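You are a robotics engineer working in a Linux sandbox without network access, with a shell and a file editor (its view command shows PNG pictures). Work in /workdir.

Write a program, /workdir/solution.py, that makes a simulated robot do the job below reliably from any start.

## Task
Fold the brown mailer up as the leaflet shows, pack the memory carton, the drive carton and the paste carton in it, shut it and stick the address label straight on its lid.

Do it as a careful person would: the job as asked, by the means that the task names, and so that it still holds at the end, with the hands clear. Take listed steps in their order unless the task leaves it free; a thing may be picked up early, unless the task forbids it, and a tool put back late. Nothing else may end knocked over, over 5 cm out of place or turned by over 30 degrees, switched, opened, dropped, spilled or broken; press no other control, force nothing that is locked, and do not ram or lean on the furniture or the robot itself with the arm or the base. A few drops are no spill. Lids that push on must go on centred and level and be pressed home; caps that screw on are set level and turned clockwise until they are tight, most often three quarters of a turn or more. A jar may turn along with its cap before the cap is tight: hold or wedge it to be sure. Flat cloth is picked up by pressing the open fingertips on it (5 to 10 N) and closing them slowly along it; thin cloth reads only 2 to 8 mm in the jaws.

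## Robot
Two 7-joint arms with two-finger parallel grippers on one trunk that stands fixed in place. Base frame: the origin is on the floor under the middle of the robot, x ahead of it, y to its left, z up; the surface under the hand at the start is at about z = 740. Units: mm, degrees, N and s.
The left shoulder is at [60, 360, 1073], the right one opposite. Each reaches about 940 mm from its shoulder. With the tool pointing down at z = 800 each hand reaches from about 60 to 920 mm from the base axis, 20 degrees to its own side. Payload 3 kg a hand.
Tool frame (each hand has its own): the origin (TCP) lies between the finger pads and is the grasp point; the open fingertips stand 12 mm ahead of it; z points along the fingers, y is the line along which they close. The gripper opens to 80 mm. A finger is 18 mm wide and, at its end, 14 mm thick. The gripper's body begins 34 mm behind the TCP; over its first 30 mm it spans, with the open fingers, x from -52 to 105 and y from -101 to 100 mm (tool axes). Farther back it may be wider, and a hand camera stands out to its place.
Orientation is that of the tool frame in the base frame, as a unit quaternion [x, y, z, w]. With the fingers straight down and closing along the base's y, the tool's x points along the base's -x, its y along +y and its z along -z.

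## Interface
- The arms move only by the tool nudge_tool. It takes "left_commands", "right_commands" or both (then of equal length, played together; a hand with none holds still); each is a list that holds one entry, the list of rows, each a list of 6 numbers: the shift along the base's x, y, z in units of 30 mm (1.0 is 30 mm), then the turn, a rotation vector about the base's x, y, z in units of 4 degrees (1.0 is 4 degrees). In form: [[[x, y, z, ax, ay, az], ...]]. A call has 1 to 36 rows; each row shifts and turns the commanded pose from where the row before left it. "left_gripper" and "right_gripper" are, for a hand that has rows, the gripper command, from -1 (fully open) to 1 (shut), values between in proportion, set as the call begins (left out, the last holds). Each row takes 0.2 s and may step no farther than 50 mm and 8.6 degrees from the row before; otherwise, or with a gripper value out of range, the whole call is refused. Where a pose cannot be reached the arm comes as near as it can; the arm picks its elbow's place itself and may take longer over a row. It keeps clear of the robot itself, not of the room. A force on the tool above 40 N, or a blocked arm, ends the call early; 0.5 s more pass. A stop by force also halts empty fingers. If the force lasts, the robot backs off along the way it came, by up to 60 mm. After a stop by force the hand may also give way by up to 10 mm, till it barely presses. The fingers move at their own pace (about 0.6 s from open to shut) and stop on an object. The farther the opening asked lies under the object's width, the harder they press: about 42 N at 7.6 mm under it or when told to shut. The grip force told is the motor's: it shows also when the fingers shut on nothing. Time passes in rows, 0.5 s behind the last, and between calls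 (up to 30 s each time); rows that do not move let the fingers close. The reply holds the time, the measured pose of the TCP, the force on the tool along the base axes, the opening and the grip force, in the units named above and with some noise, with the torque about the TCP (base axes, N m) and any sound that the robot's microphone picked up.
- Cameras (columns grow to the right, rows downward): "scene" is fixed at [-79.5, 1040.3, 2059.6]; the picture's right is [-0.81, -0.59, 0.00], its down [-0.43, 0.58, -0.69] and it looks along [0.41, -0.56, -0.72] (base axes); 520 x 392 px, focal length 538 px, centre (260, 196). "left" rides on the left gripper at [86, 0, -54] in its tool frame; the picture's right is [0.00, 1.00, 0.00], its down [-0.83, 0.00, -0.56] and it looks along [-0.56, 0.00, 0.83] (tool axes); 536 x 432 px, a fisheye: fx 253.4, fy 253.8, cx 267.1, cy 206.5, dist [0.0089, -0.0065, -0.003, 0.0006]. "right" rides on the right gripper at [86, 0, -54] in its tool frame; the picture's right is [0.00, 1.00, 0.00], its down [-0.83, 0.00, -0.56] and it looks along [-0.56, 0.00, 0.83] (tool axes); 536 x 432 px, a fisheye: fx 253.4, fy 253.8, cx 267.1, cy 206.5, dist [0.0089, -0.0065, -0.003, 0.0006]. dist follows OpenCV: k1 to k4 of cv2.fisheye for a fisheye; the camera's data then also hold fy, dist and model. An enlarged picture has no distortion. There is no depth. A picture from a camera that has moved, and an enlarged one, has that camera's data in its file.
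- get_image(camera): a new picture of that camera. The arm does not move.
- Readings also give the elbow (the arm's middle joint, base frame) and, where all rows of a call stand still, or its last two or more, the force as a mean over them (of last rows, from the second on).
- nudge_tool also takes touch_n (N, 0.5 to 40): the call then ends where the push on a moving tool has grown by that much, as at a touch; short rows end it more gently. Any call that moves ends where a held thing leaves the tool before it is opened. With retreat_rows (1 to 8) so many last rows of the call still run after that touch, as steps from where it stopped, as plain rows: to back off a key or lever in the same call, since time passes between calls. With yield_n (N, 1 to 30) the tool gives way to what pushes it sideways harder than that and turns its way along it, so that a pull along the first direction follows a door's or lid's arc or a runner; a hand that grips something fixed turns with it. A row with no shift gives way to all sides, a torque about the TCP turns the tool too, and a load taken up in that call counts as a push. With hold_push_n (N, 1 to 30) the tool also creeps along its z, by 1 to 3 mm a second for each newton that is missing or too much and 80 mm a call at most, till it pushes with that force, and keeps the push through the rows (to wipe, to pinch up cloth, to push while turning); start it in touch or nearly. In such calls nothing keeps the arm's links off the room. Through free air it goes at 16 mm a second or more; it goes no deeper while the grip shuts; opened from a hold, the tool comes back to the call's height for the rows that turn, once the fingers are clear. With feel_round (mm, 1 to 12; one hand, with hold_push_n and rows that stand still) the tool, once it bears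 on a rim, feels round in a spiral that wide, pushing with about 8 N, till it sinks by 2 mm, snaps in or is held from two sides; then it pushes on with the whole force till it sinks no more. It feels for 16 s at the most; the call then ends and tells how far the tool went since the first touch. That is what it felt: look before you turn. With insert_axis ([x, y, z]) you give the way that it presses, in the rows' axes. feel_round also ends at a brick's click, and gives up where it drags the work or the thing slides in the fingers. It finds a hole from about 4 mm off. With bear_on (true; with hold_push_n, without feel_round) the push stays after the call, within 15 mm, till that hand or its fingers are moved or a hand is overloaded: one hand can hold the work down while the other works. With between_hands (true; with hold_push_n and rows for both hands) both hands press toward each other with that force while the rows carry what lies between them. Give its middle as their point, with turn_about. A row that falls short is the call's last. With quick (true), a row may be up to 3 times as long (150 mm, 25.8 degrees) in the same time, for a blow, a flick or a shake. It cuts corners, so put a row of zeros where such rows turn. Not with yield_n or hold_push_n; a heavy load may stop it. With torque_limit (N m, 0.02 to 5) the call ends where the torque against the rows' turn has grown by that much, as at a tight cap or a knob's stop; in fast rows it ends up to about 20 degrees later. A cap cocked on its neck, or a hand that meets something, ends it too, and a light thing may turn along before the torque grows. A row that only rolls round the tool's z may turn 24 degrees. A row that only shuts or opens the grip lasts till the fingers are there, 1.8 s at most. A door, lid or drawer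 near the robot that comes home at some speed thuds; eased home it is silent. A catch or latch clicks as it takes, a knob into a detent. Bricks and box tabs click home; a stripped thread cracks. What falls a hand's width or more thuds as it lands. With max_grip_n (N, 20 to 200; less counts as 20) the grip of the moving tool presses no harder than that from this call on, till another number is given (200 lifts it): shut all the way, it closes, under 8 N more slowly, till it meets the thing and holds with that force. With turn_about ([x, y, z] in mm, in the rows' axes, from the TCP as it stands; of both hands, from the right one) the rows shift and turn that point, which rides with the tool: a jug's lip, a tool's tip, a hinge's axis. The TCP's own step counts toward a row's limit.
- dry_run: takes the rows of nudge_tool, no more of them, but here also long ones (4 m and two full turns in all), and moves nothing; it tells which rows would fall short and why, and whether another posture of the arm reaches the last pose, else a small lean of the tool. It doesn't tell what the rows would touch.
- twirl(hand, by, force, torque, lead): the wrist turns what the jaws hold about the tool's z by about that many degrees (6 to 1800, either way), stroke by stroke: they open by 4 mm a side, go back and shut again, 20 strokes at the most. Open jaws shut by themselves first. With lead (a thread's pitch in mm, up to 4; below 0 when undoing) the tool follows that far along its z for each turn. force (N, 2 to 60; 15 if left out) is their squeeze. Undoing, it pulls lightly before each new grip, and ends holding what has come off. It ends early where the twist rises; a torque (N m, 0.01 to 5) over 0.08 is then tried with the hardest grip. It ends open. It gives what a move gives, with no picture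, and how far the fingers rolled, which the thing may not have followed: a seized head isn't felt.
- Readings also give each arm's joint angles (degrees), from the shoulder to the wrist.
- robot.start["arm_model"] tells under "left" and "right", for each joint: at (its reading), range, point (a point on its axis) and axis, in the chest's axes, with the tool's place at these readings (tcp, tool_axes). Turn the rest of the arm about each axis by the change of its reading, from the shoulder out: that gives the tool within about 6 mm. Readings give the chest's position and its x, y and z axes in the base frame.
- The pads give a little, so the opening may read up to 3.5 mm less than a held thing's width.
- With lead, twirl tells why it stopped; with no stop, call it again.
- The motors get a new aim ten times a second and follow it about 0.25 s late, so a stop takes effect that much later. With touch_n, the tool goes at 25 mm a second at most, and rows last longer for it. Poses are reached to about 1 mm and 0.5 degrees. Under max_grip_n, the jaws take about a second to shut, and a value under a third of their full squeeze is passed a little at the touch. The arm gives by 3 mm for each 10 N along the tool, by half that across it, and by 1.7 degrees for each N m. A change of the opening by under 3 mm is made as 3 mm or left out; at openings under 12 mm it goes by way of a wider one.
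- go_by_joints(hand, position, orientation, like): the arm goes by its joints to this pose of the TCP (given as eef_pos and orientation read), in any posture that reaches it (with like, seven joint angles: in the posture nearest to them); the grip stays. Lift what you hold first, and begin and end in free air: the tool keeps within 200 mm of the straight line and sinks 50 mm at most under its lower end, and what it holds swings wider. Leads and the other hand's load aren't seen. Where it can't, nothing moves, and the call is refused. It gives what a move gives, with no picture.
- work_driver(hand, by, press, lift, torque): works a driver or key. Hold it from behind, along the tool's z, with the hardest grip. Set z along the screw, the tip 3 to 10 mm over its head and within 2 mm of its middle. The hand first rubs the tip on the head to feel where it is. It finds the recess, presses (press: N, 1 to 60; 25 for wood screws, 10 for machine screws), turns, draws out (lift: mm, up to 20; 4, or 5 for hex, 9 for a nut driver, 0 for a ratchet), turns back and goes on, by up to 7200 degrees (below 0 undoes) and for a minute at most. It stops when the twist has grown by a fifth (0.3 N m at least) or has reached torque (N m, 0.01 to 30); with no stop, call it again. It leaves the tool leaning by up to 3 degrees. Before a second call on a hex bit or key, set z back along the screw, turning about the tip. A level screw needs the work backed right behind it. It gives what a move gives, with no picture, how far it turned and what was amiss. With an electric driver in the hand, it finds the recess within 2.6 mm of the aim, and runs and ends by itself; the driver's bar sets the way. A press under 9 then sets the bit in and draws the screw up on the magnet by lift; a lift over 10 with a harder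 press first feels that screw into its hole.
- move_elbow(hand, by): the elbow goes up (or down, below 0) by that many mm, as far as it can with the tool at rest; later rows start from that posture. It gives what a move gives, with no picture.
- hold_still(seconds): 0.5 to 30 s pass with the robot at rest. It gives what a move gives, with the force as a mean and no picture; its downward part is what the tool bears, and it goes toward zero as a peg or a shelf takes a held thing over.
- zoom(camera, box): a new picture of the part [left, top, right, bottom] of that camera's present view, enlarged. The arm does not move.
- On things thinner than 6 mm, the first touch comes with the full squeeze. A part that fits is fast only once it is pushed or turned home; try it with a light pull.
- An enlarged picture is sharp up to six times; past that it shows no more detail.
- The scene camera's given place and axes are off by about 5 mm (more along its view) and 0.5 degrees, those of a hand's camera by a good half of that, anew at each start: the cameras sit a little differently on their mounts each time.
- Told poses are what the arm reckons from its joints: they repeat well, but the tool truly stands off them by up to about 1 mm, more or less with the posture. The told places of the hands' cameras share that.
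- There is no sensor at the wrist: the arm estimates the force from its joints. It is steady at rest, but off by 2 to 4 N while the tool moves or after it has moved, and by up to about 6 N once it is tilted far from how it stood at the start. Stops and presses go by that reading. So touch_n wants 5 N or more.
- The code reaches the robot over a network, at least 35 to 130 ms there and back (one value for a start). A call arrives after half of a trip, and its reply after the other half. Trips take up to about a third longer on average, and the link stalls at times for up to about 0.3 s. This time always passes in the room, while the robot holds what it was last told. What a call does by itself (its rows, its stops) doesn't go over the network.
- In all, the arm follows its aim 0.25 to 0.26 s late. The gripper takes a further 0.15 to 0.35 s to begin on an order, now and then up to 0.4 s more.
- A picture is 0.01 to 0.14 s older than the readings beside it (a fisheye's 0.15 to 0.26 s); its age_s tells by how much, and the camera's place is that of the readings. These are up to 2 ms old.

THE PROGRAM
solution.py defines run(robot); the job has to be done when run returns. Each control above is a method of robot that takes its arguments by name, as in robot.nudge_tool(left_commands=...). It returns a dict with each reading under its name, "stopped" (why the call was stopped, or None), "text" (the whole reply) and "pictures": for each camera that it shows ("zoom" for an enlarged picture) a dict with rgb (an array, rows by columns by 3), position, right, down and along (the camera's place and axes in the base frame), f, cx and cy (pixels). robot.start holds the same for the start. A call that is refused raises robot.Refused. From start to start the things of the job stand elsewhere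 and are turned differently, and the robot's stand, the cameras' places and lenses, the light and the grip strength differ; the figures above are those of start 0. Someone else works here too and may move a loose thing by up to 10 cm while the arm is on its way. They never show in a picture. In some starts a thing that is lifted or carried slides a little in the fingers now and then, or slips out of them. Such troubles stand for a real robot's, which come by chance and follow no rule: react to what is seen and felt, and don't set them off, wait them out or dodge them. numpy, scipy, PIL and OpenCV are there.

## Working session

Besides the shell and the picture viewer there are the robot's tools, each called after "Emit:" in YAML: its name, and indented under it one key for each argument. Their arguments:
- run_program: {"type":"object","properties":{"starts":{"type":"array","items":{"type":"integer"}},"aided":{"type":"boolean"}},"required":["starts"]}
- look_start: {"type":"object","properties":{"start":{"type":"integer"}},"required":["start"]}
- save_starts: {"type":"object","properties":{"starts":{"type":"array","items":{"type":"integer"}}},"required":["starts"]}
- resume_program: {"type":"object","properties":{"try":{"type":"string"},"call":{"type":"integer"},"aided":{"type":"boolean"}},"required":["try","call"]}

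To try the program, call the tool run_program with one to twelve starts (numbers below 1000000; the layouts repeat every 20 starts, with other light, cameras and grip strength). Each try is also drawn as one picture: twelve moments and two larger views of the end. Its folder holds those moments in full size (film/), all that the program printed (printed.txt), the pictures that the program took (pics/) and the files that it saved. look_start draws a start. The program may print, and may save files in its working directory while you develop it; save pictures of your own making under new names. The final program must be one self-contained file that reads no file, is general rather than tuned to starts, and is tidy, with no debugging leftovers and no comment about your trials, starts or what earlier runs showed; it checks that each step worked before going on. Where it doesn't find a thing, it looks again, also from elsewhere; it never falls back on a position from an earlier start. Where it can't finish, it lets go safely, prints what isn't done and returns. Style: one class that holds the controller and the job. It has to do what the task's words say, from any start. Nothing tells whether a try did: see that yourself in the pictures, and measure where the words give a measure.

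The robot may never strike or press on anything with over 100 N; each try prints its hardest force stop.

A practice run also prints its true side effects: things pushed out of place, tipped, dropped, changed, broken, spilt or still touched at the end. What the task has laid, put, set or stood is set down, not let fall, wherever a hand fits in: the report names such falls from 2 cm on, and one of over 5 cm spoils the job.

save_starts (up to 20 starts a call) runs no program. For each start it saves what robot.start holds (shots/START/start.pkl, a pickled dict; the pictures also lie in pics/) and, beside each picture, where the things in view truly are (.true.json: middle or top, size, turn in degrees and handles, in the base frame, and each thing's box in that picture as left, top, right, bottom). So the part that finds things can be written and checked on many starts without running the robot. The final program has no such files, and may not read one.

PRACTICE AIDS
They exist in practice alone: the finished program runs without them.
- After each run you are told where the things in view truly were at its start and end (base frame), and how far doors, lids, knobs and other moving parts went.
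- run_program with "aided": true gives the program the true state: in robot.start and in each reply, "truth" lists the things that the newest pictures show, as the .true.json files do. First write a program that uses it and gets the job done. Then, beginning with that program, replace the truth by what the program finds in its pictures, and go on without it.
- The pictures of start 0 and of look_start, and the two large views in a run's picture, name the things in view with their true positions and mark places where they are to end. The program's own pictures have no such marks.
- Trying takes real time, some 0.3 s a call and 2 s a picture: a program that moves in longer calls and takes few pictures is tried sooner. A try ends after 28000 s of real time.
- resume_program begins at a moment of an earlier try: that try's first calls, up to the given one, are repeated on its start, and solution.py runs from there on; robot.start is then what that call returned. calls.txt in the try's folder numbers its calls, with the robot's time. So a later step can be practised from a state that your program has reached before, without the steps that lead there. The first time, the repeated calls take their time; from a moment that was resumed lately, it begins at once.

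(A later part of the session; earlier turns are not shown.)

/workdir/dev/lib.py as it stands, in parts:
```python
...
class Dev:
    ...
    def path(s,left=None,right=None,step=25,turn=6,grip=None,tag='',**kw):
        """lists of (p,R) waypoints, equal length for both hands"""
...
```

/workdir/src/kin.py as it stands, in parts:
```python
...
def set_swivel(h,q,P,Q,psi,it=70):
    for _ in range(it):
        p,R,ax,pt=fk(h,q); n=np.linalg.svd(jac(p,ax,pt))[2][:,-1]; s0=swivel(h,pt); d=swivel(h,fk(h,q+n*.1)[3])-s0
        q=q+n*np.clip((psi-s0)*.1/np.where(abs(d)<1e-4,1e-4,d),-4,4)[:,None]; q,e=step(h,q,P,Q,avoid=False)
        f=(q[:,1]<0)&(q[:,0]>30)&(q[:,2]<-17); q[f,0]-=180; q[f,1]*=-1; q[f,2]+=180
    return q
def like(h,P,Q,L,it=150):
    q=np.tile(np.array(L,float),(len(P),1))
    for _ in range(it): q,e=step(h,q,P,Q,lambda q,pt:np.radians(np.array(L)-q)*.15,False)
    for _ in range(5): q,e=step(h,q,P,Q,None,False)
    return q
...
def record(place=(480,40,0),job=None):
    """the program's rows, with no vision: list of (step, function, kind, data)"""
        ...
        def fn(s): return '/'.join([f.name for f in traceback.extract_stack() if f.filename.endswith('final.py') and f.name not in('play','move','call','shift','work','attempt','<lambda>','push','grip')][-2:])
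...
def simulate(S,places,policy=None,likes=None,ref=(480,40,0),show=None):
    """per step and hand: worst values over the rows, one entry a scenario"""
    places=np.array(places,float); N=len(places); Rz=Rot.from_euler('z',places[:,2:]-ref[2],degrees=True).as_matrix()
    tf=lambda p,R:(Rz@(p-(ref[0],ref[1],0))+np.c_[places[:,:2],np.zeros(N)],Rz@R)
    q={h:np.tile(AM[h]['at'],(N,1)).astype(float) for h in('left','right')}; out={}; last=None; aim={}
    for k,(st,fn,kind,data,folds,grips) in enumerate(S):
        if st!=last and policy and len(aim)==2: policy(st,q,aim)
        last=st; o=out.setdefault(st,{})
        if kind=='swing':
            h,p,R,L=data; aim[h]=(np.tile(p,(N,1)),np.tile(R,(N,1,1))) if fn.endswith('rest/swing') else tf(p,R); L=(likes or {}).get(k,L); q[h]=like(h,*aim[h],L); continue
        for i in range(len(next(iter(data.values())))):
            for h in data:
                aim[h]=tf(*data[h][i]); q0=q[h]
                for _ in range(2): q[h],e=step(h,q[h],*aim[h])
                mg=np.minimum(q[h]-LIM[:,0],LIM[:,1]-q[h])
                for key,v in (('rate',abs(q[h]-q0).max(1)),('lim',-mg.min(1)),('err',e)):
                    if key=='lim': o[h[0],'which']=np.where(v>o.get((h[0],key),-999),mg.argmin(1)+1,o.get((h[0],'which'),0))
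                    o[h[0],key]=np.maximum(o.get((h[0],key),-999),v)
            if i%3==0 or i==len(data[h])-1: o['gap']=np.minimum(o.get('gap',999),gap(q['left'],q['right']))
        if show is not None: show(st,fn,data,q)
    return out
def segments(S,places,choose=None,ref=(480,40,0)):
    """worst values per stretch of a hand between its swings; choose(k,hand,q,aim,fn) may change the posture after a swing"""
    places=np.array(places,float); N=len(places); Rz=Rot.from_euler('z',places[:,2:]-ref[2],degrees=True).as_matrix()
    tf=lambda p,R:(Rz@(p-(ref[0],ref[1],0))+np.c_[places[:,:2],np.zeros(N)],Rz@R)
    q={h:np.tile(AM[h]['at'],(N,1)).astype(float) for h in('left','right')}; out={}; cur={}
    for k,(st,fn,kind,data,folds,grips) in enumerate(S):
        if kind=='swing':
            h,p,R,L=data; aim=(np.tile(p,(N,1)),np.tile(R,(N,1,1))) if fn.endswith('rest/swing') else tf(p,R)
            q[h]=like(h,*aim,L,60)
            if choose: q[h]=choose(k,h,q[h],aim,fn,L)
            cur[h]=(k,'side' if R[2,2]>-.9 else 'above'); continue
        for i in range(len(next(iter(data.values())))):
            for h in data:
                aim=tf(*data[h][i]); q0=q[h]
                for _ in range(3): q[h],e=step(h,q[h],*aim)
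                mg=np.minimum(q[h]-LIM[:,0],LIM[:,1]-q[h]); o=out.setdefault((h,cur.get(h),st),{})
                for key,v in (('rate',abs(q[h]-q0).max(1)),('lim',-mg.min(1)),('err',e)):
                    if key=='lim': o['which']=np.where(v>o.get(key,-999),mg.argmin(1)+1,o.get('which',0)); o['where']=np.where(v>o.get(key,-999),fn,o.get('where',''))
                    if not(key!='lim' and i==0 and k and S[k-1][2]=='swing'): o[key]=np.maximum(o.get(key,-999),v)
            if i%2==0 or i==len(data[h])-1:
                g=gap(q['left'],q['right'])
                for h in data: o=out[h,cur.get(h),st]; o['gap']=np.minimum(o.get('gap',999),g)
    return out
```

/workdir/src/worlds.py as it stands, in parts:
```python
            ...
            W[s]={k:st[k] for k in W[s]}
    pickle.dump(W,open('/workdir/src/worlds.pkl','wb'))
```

```bash
cd /workdir; sed -i 's/for _ in range(3): q\[h\],e=step(h,q\[h\],\*aim)/for _ in range(2): q[h],e=step(h,q[h],*aim)\n                for _ in range(8):\n                    if e.max()<1.5: break\n                    q[h],e=step(h,q[h],*aim)/' src/kin.py; cat > /tmp/c.py <<'E'
import sys; sys.path.insert(0,'/workdir/src')
from kin import *
S,j=record()
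W={0:(470,20,0),1:(420,90,10),3:(420,10,10),5:(440,30,20),7:(510,140,5),8:(450,-60,20),9:(430,70,5),12:(420,100,0),15:(440,50,15),17:(440,-20,10),18:(410,150,-10),19:(490,70,5)}
names=np.array(list(W)); C=eval(sys.argv[1]); places=list(W.values())*len(C)
def choose(k,h,q,aim,fn,L):
    if not fn.endswith('rest/swing'): return q
    if L[4]<0: return set_swivel(h,q,*aim,np.repeat([c[0] for c in C],len(W)),40)
    return np.vstack([like(h,aim[0][:len(W)],aim[1][:len(W)],c[1],60) for c in C])
out=segments(S,places,choose)
for (h,seg,st),o in out.items():
    if seg is None or 'label' in st: continue
    s=f'{h[0]} {seg[1][:1]} {st[-15:]:15}'; any_=False
    for i in range(len(C)):
        sl=slice(i*len(W),(i+1)*len(W)); t=''
        for tag,b in (('e',o['err'][sl]>2.5),('r',o['rate'][sl]>35),('g',o['gap'][sl]<12)):
            if b.any(): t+=f" {tag}{','.join(map(str,names[b])) if b.sum()<5 else '*'+str(b.sum())}"+(f"(j{int(o['which'][sl][b][0])} {o['where'][sl][b][0].split('/')[0][-9:]})" if tag=='e' else '')
        s+='|'+t.ljust(30); any_|=bool(t)
    if any_: print(s)
E
python3 /tmp/c.py "[(75,[-106,-19,83,127,61,91,-137]),(85,[-99,-10,80,128,55,84,-133]),(92,[-116,10,102,130,41,72,-123]),(80,[70,25,-97,127,65,97,-139])]"
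```

```text
The mailer is folded, packed, shut and labelled.
389 calls 725 s
l a  left front ear| e1,12(j4 hover)              | e1,12(j4 hover)              | e1,12(j4 hover)              | e1,12(j4 hover)              
r a e the back wall| r18                          |                              |                              |                              
l a d the left wall| e8(j4 fold_wall) r8          | e8(j7 fold_wall)             | e8(j7 fold_wall)             | e8(j7 fold_wall) r8          
l a  the right wall| e8(j6 take_lid)              |                              |                              |                              
r a  the right wall| e18(j7 fold_wall)            | e18(j7 fold_wall)            | e18(j7 fold_wall)            | e18(j7 fold_wall)            
r a e memory carton| e18(j7 pack)                 |                              |                              |                              
l s d the left wing| r*7                          | r5,8                         | r5,8                         | r1,5,8,18                    
l s  the right wing|                              |                              | e5(j4 fold_wing)             |                              
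r s  the right wing| r*5                          | r*5                          | r*6                          | r5,8,18                      
l a shut the lid   | g8                           |                              |                              | g8                           
r s shut the lid   | e*6(j7 shut_lid)             | e9,18(j7 shut_lid)           | e9,18(j7 shut_lid) r18       | e*6(j7 shut_lid)             
```

```bash
cd /workdir && wc -l src/*.py && cat src/a_head.py
```

```text
   270 src/a_head.py
   317 src/b_see.py
    90 src/c_plan.py
   790 src/d_job.py
   139 src/kin.py
    44 src/mock.py
   142 src/overlay.py
    23 src/t1.py
    15 src/t2.py
    17 src/t3.py
     9 src/t4.py
    21 src/t5.py
    22 src/t6.py
    28 src/t7.py
    16 src/t8.py
    19 src/worlds.py
    19 src/x1.py
  1981 total
"""Folds the mailer, packs the three cartons, shuts the lid and sticks the address label on it.

Lengths are in mm and angles in degrees. A pose is (position, rotation matrix) in the base frame,
and a place is (x, y, heading) on the table. The mailer's frame has its origin on the table under
the middle of its floor, u toward the lid and v to the left. A side is 1 for left and -1 for right.
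"""
import itertools

import cv2
import numpy as np
from scipy import ndimage
from scipy.spatial.transform import Rotation

LEFT, RIGHT = 'left', 'right'
HAND = {1: LEFT, -1: RIGHT}
SIDE = {LEFT: 1, RIGHT: -1}
X, Y, Z = np.eye(3)
TABLE = 740.0
TIP = 12.0
HALF = 1.35


def vec(*values):
    return np.array(values, float)


def unit(vector):
    return vector / np.linalg.norm(vector)


def turn(axis, degrees):
    return Rotation.from_rotvec(np.radians(degrees) * axis).as_matrix()


def polar(degrees, along=1.0, across=0.0):
    c, s = np.cos(np.radians(degrees)), np.sin(np.radians(degrees))
    return vec(along * c - across * s, along * s + across * c)


def bearing(vector):
    return np.degrees(np.arctan2(vector[1], vector[0]))


def rising(degrees):
    """The direction that rises from +u by an angle."""
    return turn(-Y, degrees) @ X


def frame(z, x):
    z = unit(z)
    x = unit(x - z * (x @ z))
    return np.column_stack([x, np.cross(z, x), z])


def downward(camera, lean=0):
    """Fingers down and the camera toward a bearing; the hand leans toward its camera."""
    return turn(Z, camera) @ turn(Y, lean) @ frame(-Z, X)


def shifted(pose, shift):
    return pose[0] + shift, pose[1]


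def ramp(values, low, high):
    return np.clip((values - low) / (high - low), 0, 1)


def wrap(degrees):
    return (degrees + 180) % 360 - 180


def oblong(u0, u1, v0, v1):
    return [(u0, v0), (u1, v0), (u1, v1), (u0, v1)]


def mirrored(corners, su, sv):
    return [(su * u, sv * v) for u, v in corners]


EAR = [(59, 95.2), (59, 145), (65, 148), (107, 148), (121, 124), (123.3, 95.2)]
WING = [(128, 87), (130, 100), (138, 115), (153, 132), (174, 147), (208, 147), (228, 87)]
TUCK = [(234, 83), (278, 83), (291, 76), (296.5, 63)]
FRONT = [(-56.5, 95.2), (-125.3, 95.2), (-125.3, 12), (-116, 5)]
# name: parent, a point of the crease, the crease's axis, outline on the flat blank
PANELS = {
    'floor': (None, None, None, oblong(-56.5, 56.5, -98, 98)),
    'front': ('floor', (-56.5, 0), Y, FRONT + mirrored(FRONT, 1, -1)[::-1]),
    'back': ('floor', (56.5, 0), -Y, oblong(56.5, 124.5, -95.2, 95.2)),
    'lid': ('back', (124.5, 0), -Y, oblong(124.5, 234, -87, 87)),
    'tuck': ('lid', (234, 0), -Y, TUCK + mirrored(TUCK, 1, -1)[::-1]),
}
for _side, _name in HAND.items():
    PANELS.update({f'{_name} {part}': (parent, (0, _side * crease), _side * X, mirrored(corners, 1, _side))
                   for part, parent, crease, corners in (
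                       ('front ear', 'front', 95.2, mirrored(EAR, -1, 1)),
                       ('back ear', 'back', 95.2, EAR),
                       ('wing', 'lid', 87, WING),
                       ('outer', 'floor', 98, oblong(-58.5, 58.5, 98, 166.3)),
                       ('top', f'{_name} outer', 166.3, oblong(-54.5, 54.5, 166.3, 173.1)),
                       ('inner', f'{_name} top', 173.1, [(-54, 173.1), (54, 173.1), (51, 240.5), (-51, 240.5)]))})
# How a flat flap on the left is lifted by its edge: the point of its crease, the bearing and distance of the
# edge from there, the bearing of the camera, the hand's lean, and how far it moves aside after the first lift.
FLAPS = {
    'front': ((-56.5, 22), 180, 69, 90, 10, 58),
    'back ear': ((86, 95.2), 90, 53.3, 90, 8, 0),
    'wing': ((191, 87), 90, 60, 90, 8, 0),
    'inner': ((0, 169.7), 90, 70.8, 180, 0, 0),
}
LID_HINGE = vec(56.5, 0, 69.35)
LID_LENGTH = 109.5
FORK_LEAN = 52
# name: size, its v in the box, and the roll that keeps the outer finger off the wall
CARTONS = {'memory': ((85, 46, 16), 43, 6), 'drive': ((98, 40, 16), -46, -6), 'paste': ((90, 28, 17), -3, 0)}
LABEL_HEIGHT = 75.0
LABEL_V = -18.0
LABEL_PITCH = 50
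# The lean of a resting hand and its arm's joint angles: the elbow out for work from above, and up for work
# from the side. Both keep the forearm well off the line of the fingers.
FROM_ABOVE = 0, [-85, 74, 110, 127, -65, 95, -44]
FROM_SIDE = 50, [-20, 12, 20, 135, 50, 55, -120]

CELL = 5.0
GRID = np.stack(np.meshgrid(np.arange(100, 1100, CELL), np.arange(-650, 750, CELL), [TABLE], indexing='ij'), axis=-1)[:, :, 0]
RIGHT_SHOULDER = vec(60, -360)
REACH = 775
WORK_PLACE = vec(485, 40, 0)
# In the mailer's frame: the blank, where the hands' bodies and the fingers come down to the height of the
# feeder and of a carton, and where the box and its upright lid keep a hand from a carton.
BLANK = [panel[3] for panel in PANELS.values()]
HANDS = [oblong(-200, 190, -200, 198), oblong(-200, 104, -275, 272), oblong(-110, 56, -362, 362)]
FINGERS = [oblong(70, 102, -176, 0), oblong(175, 207, -175, 0), oblong(-14, 14, -278, 0)]
BESIDE_BOX = [oblong(-20, 130, -258, 0), oblong(-130, 0, -210, 0)]


class MailerJob:
    def __init__(self, robot):
        self.robot = robot
        self.reading = dict(robot.start)
        self.aim = {hand: self.pose(hand) for hand in SIDE}
        self.mounts = {hand: np.zeros(6) for hand in SIDE}
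        self.rims = {name: self.outline([(*corner, HALF) for corner in panel[3]]) for name, panel in PANELS.items()}
        self.clicks = 0
        self.place = None
        self.folds = dict.fromkeys(PANELS, 0.0)
        self.holder = self.held_by = self.anchor = None
        self.cartons = {}
        self.carried = None
        self.label = None
        self.near_edge = self.right_edge = self.back = None
        self.work_place = None

    # ---- Controller ----

    def call(self, control, **arguments):
        try:
            reply = getattr(self.robot, control)(**arguments)
        except self.robot.Refused as refusal:
            raise RuntimeError(f'{control} was refused: {refusal}') from None
        self.reading.update(reply)
        self.clicks += reply['text'].partition('heard:')[2].partition('\n')[0].count('click')
        return reply

    def pose(self, hand):
        return vec(*self.reading[hand + '_eef_pos']), Rotation.from_quat(self.reading[hand + '_orientation']).as_matrix()

    def opening(self, hand):
        return self.reading[hand + '_grip_width']

    def force(self, hand):
        return vec(*self.reading[hand + '_contact_force'])

    @staticmethod
    def rows(poses, step, spin):
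        """Rows that lead through the poses, none longer than the step or turning more than the spin."""
        rows = []
        for (start, before), (end, after) in zip(poses, poses[1:]):
            shift, twist = end - start, Rotation.from_matrix(after @ before.T).as_rotvec(degrees=True)
            count = max(1, int(np.ceil(max(np.linalg.norm(shift) / step, np.linalg.norm(twist) / spin) - 1e-6)))
            rows += [np.r_[shift / 30 / count, twist / 4 / count].tolist()] * count
        return rows

    def play(self, paths, step=25, spin=6, grips=None, **options):
        """Takes each hand through its poses. Gives what ended that early, or None."""
        rows = {hand: self.rows([self.aim[hand], *poses], step, spin) for hand, poses in paths.items()}
        count = max(len(entry) for entry in rows.values())
        options.update({hand + '_gripper': float(1 - opening / 40) for hand, opening in (grips or {}).items() if opening is not None})
        for first in range(0, count, 36):
            for hand, entry in rows.items():
                options[hand + '_commands'] = [(entry + [[0.0] * 6] * count)[first:min(first + 36, count)]]
            reply = self.call('nudge_tool', **options)
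            if reply['stopped']:
                break
        trouble = reply['stopped']
        for hand, poses in paths.items():
            position, rotation = self.pose(hand)
            off = np.linalg.norm(position - poses[-1][0])
            skew = np.degrees(Rotation.from_matrix(rotation @ poses[-1][1].T).magnitude())
            astray = np.linalg.norm(self.force(hand)) < 5 and (off > 2.5 or skew > 2)
            short = 'short by' in reply['text']
            self.aim[hand] = (position, rotation) if reply['stopped'] or short or astray else poses[-1]
            if short and (off > 8 or skew > 6):
                trouble = trouble or f'the {hand} arm falls short'
        return trouble

    def move(self, hand, poses, step=25, spin=6, grip=None, **options):
        trouble = self.play({hand: poses}, step, spin, {hand: grip}, **options)
        if trouble:
            raise RuntimeError(trouble)

    def shift(self, hand, shift, step=35):
        self.move(hand, [shifted(self.aim[hand], shift)], step)

    def grip(self, hand, opening, rows=2, **options):
        self.move(hand, [self.aim[hand]] * rows, grip=opening, **options)

    def wait(self, seconds):
        self.call('hold_still', seconds=seconds)

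    def winding(self, hand, pose):
        """The way to a pose that turns the camera round the side on which the wrist has room."""
        start, middle = self.aim[hand], 95 * SIDE[hand]
        change = wrap(bearing(pose[1][:, 0]) - middle) - wrap(bearing(start[1][:, 0]) - middle)
        return [((start[0] + pose[0]) / 2, turn(Z, change / 2) @ start[1]), pose] if abs(change) > 150 else [pose]

    def hop(self, hand, pose, height=100, grip=None, step=25):
        """Goes up, across with the fingertips at that height or more, and down to a pose."""
        def lifted(low):
            return shifted(low, Z * max(TABLE + TIP + height - low[0][2], 0))

        if self.aim[hand][0][2] < TABLE + TIP + height - 1:
            self.move(hand, [lifted(self.aim[hand])], 45)
        self.move(hand, self.winding(hand, lifted(pose)), 48, 8.5, grip)
        if pose[0][2] < TABLE + TIP + height - 1:
            self.move(hand, [pose], step)

    def push(self, hand, axis, force, poses):
        """Goes through the poses, one a row, keeping up a push along the axis. Gives the push at the end."""
        self.call('nudge_tool', **{hand + '_commands': [self.rows(poses, 50, 8.6)]}, hold_push_n=force, insert_axis=axis.tolist())
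        pushing = -self.force(hand) @ axis
        self.aim[hand] = self.pose(hand)[0] + axis * max(pushing, 0) * 0.35, poses[-1][1]
        return pushing

    def press_down(self, hand, force, rows=8):
        return self.push(hand, -Z, force, [self.aim[hand]] * rows)

    def swing(self, hand, pose, like):
        """Goes to a pose by the joints, into the posture nearest to the given angles."""
        reply = self.call('go_by_joints', hand=hand, position=pose[0].tolist(),
                          orientation=Rotation.from_matrix(pose[1]).as_quat().tolist(), like=like)
        self.aim[hand] = self.pose(hand)
        if reply['stopped']:
            raise RuntimeError(reply['stopped'])

    def rest(self, hand, posture=FROM_ABOVE):
        """Takes a hand high up on its own side, and its arm into a known posture."""
        lean, angles = posture
        pose = vec(540, SIDE[hand] * 360, 1050), downward(SIDE[hand] * 90, lean)
        if self.aim[hand][0][2] < 1000:
            self.play({hand: [shifted(self.aim[hand], Z * (1030 - self.aim[hand][0][2]))]}, 48)
        try:
            self.swing(hand, pose, angles)
        except RuntimeError:
            self.play({hand: self.winding(hand, pose)}, 48, 8.5)
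            self.swing(hand, pose, angles)

    def picture(self, hand):
        """A view from a hand's camera, taken once the arm has settled."""
        self.wait(0.5)
        return self.develop(hand, self.call('get_image', camera=hand)['pictures'][hand])
```

```bash
cd /workdir && cat src/d_job.py | head -420
```

```text
    # ---- Poses on the mailer ----

    def tcp(self, point, rotation):
        return self.placed(vec(*point), self.place), turn(Z, self.place[2]) @ rotation

    def tip(self, point, rotation):
        return self.tcp(vec(*point) - TIP * rotation[:, 2], rotation)

    def along(self, direction):
        return turn(Z, self.place[2]) @ direction

    def local(self, point):
        return (point - vec(*self.place[:2], TABLE)) @ turn(Z, self.place[2])

    def pin_pose(self, u, v, lean, height):
        return self.tip((u, v, 2 * HALF + polar(lean, 9)[1] + height), downward(np.sign(v) * 90, lean))

    def flap_pose(self, flap, side, angle, under=0, gap=0, up=0):
        """The shut fingertips at the free edge of a flap that stands at an angle, or so far under that edge."""
        (u, v), outward, length, camera, lean, aside = FLAPS[flap]
        narrow = outward == camera
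        edge = polar(angle, length, -HALF) - polar(max(angle, 90 if narrow else 105), under)
        u, v = vec(u, v + (aside if under else 0)) + polar(outward, edge[0] + gap + (8 if narrow else 12.5))
        return self.tip((u, side * v, HALF + edge[1] + up), downward(side * camera, np.interp(angle, (50, 100), (0, lean))))

    def flap_axis(self, flap, side, angle):
        """From the free edge of a flap toward its crease."""
        flat, up = polar(angle)
        return -self.along(vec(*polar(side * FLAPS[flap][1], flat), up))

    def front_pose(self, side, angle, radius=57):
        out, up = polar(angle, radius)
        return self.tcp((-56.5 - out, side * 65, HALF + up), turn(Y, angle - 90) @ downward(side * 90, 15))

    def ear_pose(self, side, angle, height=40):
        """One finger of the half-open hand behind a front ear."""
        out, back = polar(angle, 38, -HALF)
        return self.tip((back - 84.5 + np.interp(angle, (75, 105), (-18, 0)), side * (104 + out), height), downward(side * 90, 12))

    def wing_grip(self, back, wing, bend=0, radius=47):
        """The jaws on the right wing, by which the back wall is first raised."""
        lid = rising(back + bend)
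        flat, up = polar(wing)
        out = -flat * Y + up * rising(back + bend + 90)
        return self.tcp(vec(56.5, -87.5, HALF) + 68 * rising(back) + 66 * lid + radius * out, frame(-out, -lid))

    def corner_pose(self, side, back, lid, away=0, slant=36, v=74, radius=93):
        """The jaws on a side edge of the lid."""
        up = rising(back + lid)
        c, s = polar(slant)
        fingers = -(c * side * Y + s * up)
        return self.tip(vec(56.5, side * v, HALF) + 68 * rising(back) + radius * up - away * fingers, frame(fingers, s * side * Y - c * up))

    def inner_grip(self, side, outer, inner, radius=52):
        """The jaws on an inner wall, given its slope and that of its outer wall."""
        v, z = vec(98, HALF) + polar(outer, 68.3) + polar(outer + (inner - outer) / 4, 6.8) + polar(inner, radius)
        return self.tcp((-6, side * v, z), turn(X, side * (inner - 90)) @ downward(180, 8))

    def straddle_pose(self, side, opening, v, z, lean):
        """The jaws over a side wall, with the edge of the outer pad at (v, z)."""
        v, z = vec(v, z) + polar(90 - lean, TIP, opening / 2)
        return self.tcp((-6, side * v, z), turn(X, -side * lean) @ downward(180, 8))

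    def wing_pose(self, side, angle, radius=38, gap=0):
        """The shut fingers lie behind a wing of the upright lid."""
        rotation = frame(vec(0, *polar(15, -1)) * (1, side, 1), -Z)
        normal, out = vec(*polar(side * angle), 0), vec(*polar(side * (angle + 90)), 0)
        gap += HALF + 9 * abs(rotation[:, 0] @ normal) + 14 * abs(rotation[:, 1] @ normal)
        return self.tip(LID_HINGE + (0, side * 87, 66) + radius * out + gap * normal, rotation)

    def tuck_grip(self, tuck, away=0, sink=0):
        """The right jaws on the side edge of the tuck flap of the upright lid."""
        position, rotation = self.corner_pose(-1, 90, 0, away, 15, 68, 151)
        ridge, bend = self.placed(LID_HINGE + LID_LENGTH * Z, self.place), turn(self.along(-Y), tuck)
        return ridge + bend @ (position - ridge) - sink * Z, bend @ rotation

    def tuck_pose(self, tuck, gap=0):
        """The front finger of the forked left hand lies on the tuck flap of the upright lid."""
        rotation, normal = turn(Y, FORK_LEAN) @ downward(90), rising(tuck)
        gap += HALF + 9 * abs(rotation[:, 0] @ normal) + 7 * abs(rotation[:, 1] @ normal)
        return self.tip(LID_HINGE + (0, 14, LID_LENGTH) + 43 * rising(90 + tuck) + gap * normal + 39 * rotation[:, 1], rotation)

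    def fork_pose(self, lid, opening, lean=None, reach=61.7):
        """The jaws astride the ridge of lid and tuck; the rear fingertip lies on the lid, so far from the ridge."""
        rotation = turn(Y, FORK_LEAN - lid if lean is None else lean) @ downward(90)
        point = LID_HINGE + 14 * Y + (LID_LENGTH - reach) * rising(90 + lid) + HALF * rising(lid)
        return self.tip(point - opening / 2 * rotation[:, 1], rotation)

    # ---- Holding the mailer ----

    def planar(self, hand):
        position, rotation = self.pose(hand)
        return vec(*(position + TIP * rotation[:, 2])[:2], bearing(rotation[:, 1]))

    def hold(self, hand, by):
        self.holder, self.held_by, self.anchor = hand, by, (self.planar(hand), self.place)

    def follow(self):
        """The mailer goes where the hand that holds it goes."""
        (then, place), now = self.anchor, self.planar(self.holder)
        change = wrap(now[2] - then[2])
        self.place = vec(*(now[:2] + polar(change, *(place - then)[:2])), wrap(place[2] + change))

    def hover(self, hand, pose, height, grip, folds=()):
        """Hops to pose() and looks at the mailer from there, again and again if it has been moved."""
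        for _ in range(4):
            self.hop(hand, pose(), height, grip)
            if self.look(hand, folds=folds) < 12:
                return
            if self.held_by == 'pin':
                break
        raise RuntimeError('the mailer has moved')

    def away(self, hand, height=180):
        """Takes a hand to its side of the mailer, from where it sees all of it."""
        heading = np.clip(self.place[2], -30, 30)
        position = self.placed(vec(60, SIDE[hand] * 255, height), (*self.place[:2], heading))
        self.hop(hand, (position, downward(heading + SIDE[hand] * 90)), height - 70)

    def bear(self, hand):
        """Sets the push of a pinning hand to 25 N."""
        self.shift(hand, (self.force(hand) - 25 * Z) * (0.4, 0.4, 0.36), 3)

    def pin(self, hand, u, v, lean):
        """Holds the blank down with both fingertips."""
        self.move(hand, [self.pin_pose(u, v, lean, 4)], 30)
        self.move(hand, [self.pin_pose(u, v, lean, -9)], 4)
        self.bear(hand)
        self.hold(hand, 'pin')

    def put_pin(self, hand, u, v, lean):
        self.hover(hand, lambda: self.pin_pose(u, v, lean, 100), 100, 80)
        self.pin(hand, u, v, lean)

    def renew_hold(self):
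        """A force stop makes both hands give way."""
        if self.held_by == 'pin' and self.force(self.holder)[2] < 15:
            self.aim[self.holder] = self.pose(self.holder)
            self.bear(self.holder)
            self.bear(self.holder)

    def release(self, away=70):
        hand = self.holder
        if self.held_by == 'pin':
            self.follow()
            self.move(hand, [(self.pose(hand)[0] + away * Z, self.aim[hand][1])], 35)
        else:
            self.grip(hand, 44)
            self.shift(hand, -away * self.aim[hand][1][:, 2])
        self.holder = self.held_by = None

    def clamp(self, hand, what):
        self.grip(hand, 0)
        if not 1.2 < self.opening(hand) < 7:
            raise RuntimeError(f'the {what} is not in the jaws')

    # ---- Folding ----

    def loosen(self, hand, flap, side, force):
        """Pushes on the edge of a flat flap and lifts it, so that it stays open by a finger's width."""
        def pose(angle=0, gap=0, up=0):
            return self.flap_pose(flap, side, angle, 0, gap, up)

        self.move(hand, [pose(0, -14, 6)], 30)
        self.move(hand, [pose(0, -14)], 3)
        level = self.pose(hand)[0][2] - pose(up=2 * HALF)[0][2]
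        self.move(hand, [pose(0, -14, 6), pose(0, 6, 6)], 10)
        for _ in range(4):
            self.renew_hold()
            low, pushing = pose(0, 6, level + 0.65), 0
            if not self.play({hand: [shifted(low, 2 * Z), low, low]}, 8):
                error = self.pose(hand)[0][2] - low[0][2]
                if abs(error) > 0.8:
                    self.shift(hand, -error / 2 * Z)
                self.push(hand, self.flap_axis(flap, side, 0), force, [low] * 7)
                self.follow()
            if not self.reading['stopped']:
                pushing = self.push(hand, self.flap_axis(flap, side, 20), force,
                                    [pose(angle) for angle in (0, 1.5, 4, 7, 10, 14, 18, 22, 26, 30, 34, 38, 42, 42, 42)])
                self.follow()
            height = self.local(self.pose(hand)[0])[2] - 8
            clear = self.pose(hand)[0] - 7 * self.flap_axis(flap, side, 0) + 3 * Z, self.aim[hand][1]
            self.move(hand, [clear, pose(0, 0, 0.8 * height + 4), pose(0, 7, 0.4 * height + 4)])
            self.aim[hand] = self.pose(hand)[0], self.aim[hand][1]
            self.follow()
            if pushing > 3.5:
                return level
        raise RuntimeError(f'the {flap} does not come up')

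    def bend(self, hand, flap, side, level, top, dwell, press=0):
        """Gets under a loosened flap and bends it far enough over for it to spring back to where it should stand."""
        def pose(angle, under=11, gap=0, up=0):
            return self.flap_pose(flap, side, angle, under, gap, up)

        low = pose(0, 0.01, 5, level + 2.5)
        self.move(hand, [low], 20)
        self.push(hand, self.flap_axis(flap, side, 0), 8, [low] * 8)
        self.push(hand, self.flap_axis(flap, side, 10), 8, [pose(angle, 10) for angle in (9, 12, 16, 21, 27, 33, 39, 45, 51, 57)])
        if self.reading['stopped']:
            raise RuntimeError(self.reading['stopped'])
        self.follow()
        self.move(hand, [pose(angle) for angle in (*range(70, top, 8), top)], 13)
        if press:
            self.push(hand, self.flap_axis(flap, side, 60), press, [self.aim[hand]] * 16)
        self.wait(dwell)
        self.move(hand, [pose(angle) for angle in np.linspace(top, top / 2, 4)[1:]] + [pose(top / 2, 1, 12, 15)], 28)
        self.follow()

    def lift_flap(self, flap, side, force, top, dwell):
        hand, name = HAND[side], f'{HAND[side]} {flap}'
        self.renew_hold()
        self.hover(hand, lambda: self.flap_pose(flap, side, 0, 0, -14, 100), 100, 0, [name])
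        level = self.loosen(hand, flap, side, force) if self.folds[name] < 10 else 0
        self.bend(hand, flap, side, level, top, dwell)
        self.folds[name] = 0.56 * top

    def check_fold(self, hand, name, least):
        self.away(hand)
        self.look(hand, folds=[name])
        if self.folds[name] < least:
            raise RuntimeError(f'the {name} is not folded')

    def raise_front(self):
        if self.folds['front'] > 70:
            return
        facing = 1 if abs(self.place[2]) < 90 else -1
        cramped = self.gaps(self.zone([oblong(40, 140, 0, facing * 172)]), self.feeder_rim(), self.place).min() < 12
        worker, holder = (LEFT, RIGHT) if cramped or self.place[2] < -20 else (RIGHT, LEFT)
        side = SIDE[worker] * facing
        for _ in range(3):
            self.play({holder: self.winding(holder, self.pin_pose(60, -side * 38, 20, 90)),
                       worker: self.winding(worker, self.flap_pose('front', side, 0, 0, -14, 100))}, 48, 8.5, {holder: 80, worker: 0})
            if self.look(LEFT, RIGHT) < 12:
                break
        self.pin(holder, 60, -side * 38, 20)
        if self.look(worker) > 12:
            raise RuntimeError('the mailer has moved')
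        level = self.loosen(worker, 'front', side, 10) if self.folds['front'] < 10 else 0
        self.release(10)
        self.pin(holder, 120, -side * 42, 18)
        self.bend(worker, 'front', side, level, 134, 3, 26)
        self.folds['front'] = 86
        self.release(100)
        self.away(holder)
        self.check_fold(worker, 'front', 70)

    def take_front(self, side):
        hand = HAND[side]
        if self.holder == hand:
            return
        if self.holder:
            self.release()
        self.away(HAND[-side])
        self.hover(hand, lambda: self.front_pose(side, 86, 125), 110, 44)
        self.move(hand, [self.front_pose(side, 86)])
        self.clamp(hand, 'front wall')
        self.folds['front'] = 86
        self.hold(hand, 'front')

    def carry_blank(self, route):
        """Slides the blank by its front wall."""
        self.take_front(-1)
        position, rotation = self.aim[RIGHT]
        poses = [(self.placed(self.local(position), place) + Z, turn(Z, place[2] - self.place[2]) @ rotation) for place in route]
        self.move(RIGHT, poses[:-1] + [shifted(poses[-1], -Z)], 12, 4)
        self.follow()

    def fold_front_ear(self, side):
        hand, name = HAND[side], f'{HAND[side]} front ear'
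        self.take_front(-side)
        self.hover(hand, lambda: self.ear_pose(side, -32, 100), 100, 50)
        self.move(hand, [self.ear_pose(side, -32)], 30)
        self.move(hand, [self.ear_pose(side, angle) for angle in range(-10, 125, 12)], 20)
        self.move(hand, [self.tip((-51.3, side * 69, 40), turn(Y, -3) @ downward(side * 90, 12))] * 3, 8, grip=20)
        self.wait(3)
        self.move(hand, [self.ear_pose(side, angle) for angle in (122, 100, 85)] + [self.ear_pose(side, 85, 90)], 20, grip=50)
        self.folds[name] = 87
        self.check_fold(hand, name, 60)

    def pin_beside(self, side, u):
        """The hand on one side pins the lid's root while the other one works."""
        if (self.holder, self.held_by) != (HAND[side], 'pin'):
            if self.holder:
                self.release()
            self.away(HAND[-side])
            self.put_pin(HAND[side], u, side * 58, 10)

    def fold_back_ear(self, side):
        self.pin_beside(-side, 100 if side > 0 else 135)
        self.lift_flap('back ear', side, 9, 150, 3)
        self.check_fold(HAND[side], f'{HAND[side]} back ear', 60)

    def raise_back(self):
        """Creases the back wall by way of the right wing, and ends with the right hand holding the lid upright."""
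        if self.folds['back'] > 25:
            return
        if self.folds['right wing'] < 40:
            self.pin_beside(1, 135)
            self.lift_flap('wing', -1, 9, 105, 2)
            self.check_fold(RIGHT, 'right wing', 40)
            self.release()
        self.put_pin(LEFT, 0, 200, 5)
        self.rest(RIGHT, FROM_SIDE)
        self.hover(RIGHT, lambda: self.wing_grip(0, 62, radius=95), 100, 44)
        self.move(RIGHT, [self.wing_grip(0, 62)], 20)
        self.clamp(RIGHT, 'wing')
        self.move(RIGHT, [self.wing_grip(back, np.interp(back, (0, 80), (62, 0)), min(5, back / 2))
                          for back in (5, 10, 15, 20, 28, 36, 44, 52, 60, 68, 76, 84, 91)], 25, 8.5)
        self.wait(3)
        self.move(RIGHT, [self.wing_grip(back, np.interp(back, (44, 85), (25, 0)), 2) for back in range(84, 43, -8)], 28, 8.5)
        self.folds.update({'back': 42, 'right wing': 24})
        self.grip(RIGHT, 76, 3)
        self.move(RIGHT, [self.corner_pose(-1, 42, 2, 0, 15, 124, 76), self.corner_pose(-1, 42, 2, 0, 34, 104, 88),
                          self.corner_pose(-1, 42, 2)], 20, 8)
        self.stand_lid()
        self.release(100)
        self.hold(RIGHT, 'lid')

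    def stand_lid(self):
        """Takes the corner of the slanting lid, brings the back wall upright and stands it on the table."""
        self.clamp(RIGHT, 'lid')
        self.move(RIGHT, [self.corner_pose(-1, back, np.interp(back, (42, 60), (2, 10)))
                          for back in np.linspace(self.folds['back'], 88, 7)[1:]] + [self.corner_pose(-1, 89, 3)], 25, 8.5)
        self.press_down(RIGHT, 9)
        self.folds.update({'back': 89, 'lid': 3, 'right wing': 2})

    def take_lid(self, side):
        """The hand on one side takes the lid's corner, if need be from the other hand."""
        hand, other = HAND[side], self.holder
        if other == hand:
            return
        back, lid = (89, 2) if other else (self.folds['back'], self.folds['lid'])
        self.rest(hand, FROM_SIDE)
        self.hover(hand, lambda: self.corner_pose(side, back, lid, 70), 150, 50 if back > 75 else 76)
        self.move(hand, [self.corner_pose(side, back, lid)], 20)
        if back < 75:
            self.stand_lid()
        else:
            self.clamp(hand, 'lid')
            if other:
                self.grip(other, 44)
            self.move(hand, [self.corner_pose(side, 89, 1)], 5)
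            self.press_down(hand, 9)
            self.folds.update(back=90, lid=0)
        self.hold(hand, 'lid')
        if other:
            behind = self.corner_pose(-side, 89, 1, v=122, radius=74)
            spread = shifted(behind, self.along(40 * X))
            self.move(other, [self.corner_pose(-side, 89, 1, v=105, radius=100), behind, spread, spread, spread], 15)
            self.move(other, [behind, self.corner_pose(-side, 89, 1, 60, v=122, radius=74)])

    def crease_wall(self, side):
        """Raises a side wall by its inner wall, which leaves both standing half way."""
        hand = HAND[side]
        if self.folds[f'{hand} inner'] < 35:
            self.lift_flap('inner', side, 8, 112, 1)
        self.move(hand, [self.straddle_pose(side, 45, 230, 90, 22)], 30, grip=45)
        self.move(hand, [self.straddle_pose(side, 45, 205, 24, 22), self.inner_grip(side, 2, 66)], 15)
        self.grip(hand, 20)
        self.clamp(hand, 'inner wall')
        self.folds.update({f'{hand} outer': 46, f'{hand} inner': 46})
        self.move(hand, [self.inner_grip(side, *slopes) for slopes in
                         ((12, 74), (24, 82), (35, 90), (50, 99), (60, 104), (70, 109), (80, 113), (90, 116))], 12)
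        self.wait(3.5)
        self.move(hand, [self.inner_grip(side, *slopes) for slopes in ((75, 108), (60, 100), (50, 95))], 15)
        self.grip(hand, 58, 3)
        self.move(hand, [self.inner_grip(side, 50, 95, 100)])

    def seat_wall(self, side):
        """Pinches the doubled wall, presses its top flat with the palm and brings its tabs to the slots."""
        hand, pose = HAND[side], self.straddle_pose(side, 9, 99.4, 33, 0)
        self.play({hand: [pose] * 4}, grips={hand: 0})
        self.play({hand: [pose] * 3}, grips={hand: 12.5})
        self.push(hand, -Z, 27, [pose] * 9)
        if self.clicks < 2:
            self.play({hand: [self.aim[hand]] * 3}, grips={hand: 9})
        self.aim[hand] = self.pose(hand)
        self.play({hand: [self.aim[hand]] * 3}, grips={hand: 30})

    def fold_wall(self, side):
        hand = HAND[side]

        def jaws(opening, *path):
            return [self.straddle_pose(side, opening, *point) for point in path]

        self.take_lid(-side)
        self.rest(hand)
        if self.folds[f'{hand} outer'] < 25:
            self.crease_wall(side)
        self.clicks = 0
        self.move(hand, jaws(58, (240, 120, 35), (215, 50, 45)), 30, grip=58)
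        self.move(hand, jaws(58, (150, 38, 45)), 12)
        self.move(hand, jaws(58, (124, 44, 42), (110, 50, 34)), 10)
        self.move(hand, jaws(58, (100, 55, 25), (98.5, 52, 12)), 8)
        self.play({hand: jaws(40, (98.5, 46, 5), (98.5, 37, 0))}, 8, grips={hand: 40})
        self.play({hand: jaws(24, (99, 34, 0))}, 8, grips={hand: 24})
        self.seat_wall(side)
        for _ in range(2):
            if self.clicks >= 2:
                break
            self.play({hand: jaws(32, (99.4, 33, 5), (99.4, 32, 10), (99.4, 32, 10))}, 8, grips={hand: 32})
            self.push(hand, -Z, 22, jaws(32, *((99.4, 32, lean) for lean in (10, 10, 10, 10, 10, 10, 8, 6, 4, 2, 0, 0, 0, 0))))
            self.play({hand: jaws(26, (99.4, 33, 0)) * 2}, 6, grips={hand: 26})
            self.seat_wall(side)
        self.play({hand: [shifted(self.pose(hand), 6 * Z)] * 3}, 4, grips={hand: 40})
        self.shift(hand, 70 * Z, 25)
        self.folds.update({f'{hand} outer': 90, f'{hand} top': 90, f'{hand} inner': 90,
                           f'{hand} front ear': 90, f'{hand} back ear': 90, 'front': 88})
        self.move(hand, [self.tcp((-25, side * 130, 140), self.aim[hand][1]), self.tcp((-25, side * 260, 160), self.aim[hand][1])], 45)
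        self.check_fold(hand, f'{hand} outer', 75)

    # ---- Cartons ----

    def seek(self, hand, find, place):
        """Finds a thing near its last place, else from higher up and from elsewhere."""
        views = []
        for x, y, z in [(None, None, None), (*place[:2], 1010), (450, SIDE[hand] * 250, 1080), (650, SIDE[hand] * 250, 1050), (500, 0, 1080)]:
            if x:
                self.play({hand: [shifted(self.aim[hand], Z * max(1010 - self.aim[hand][0][2], 0))]}, 48)
```

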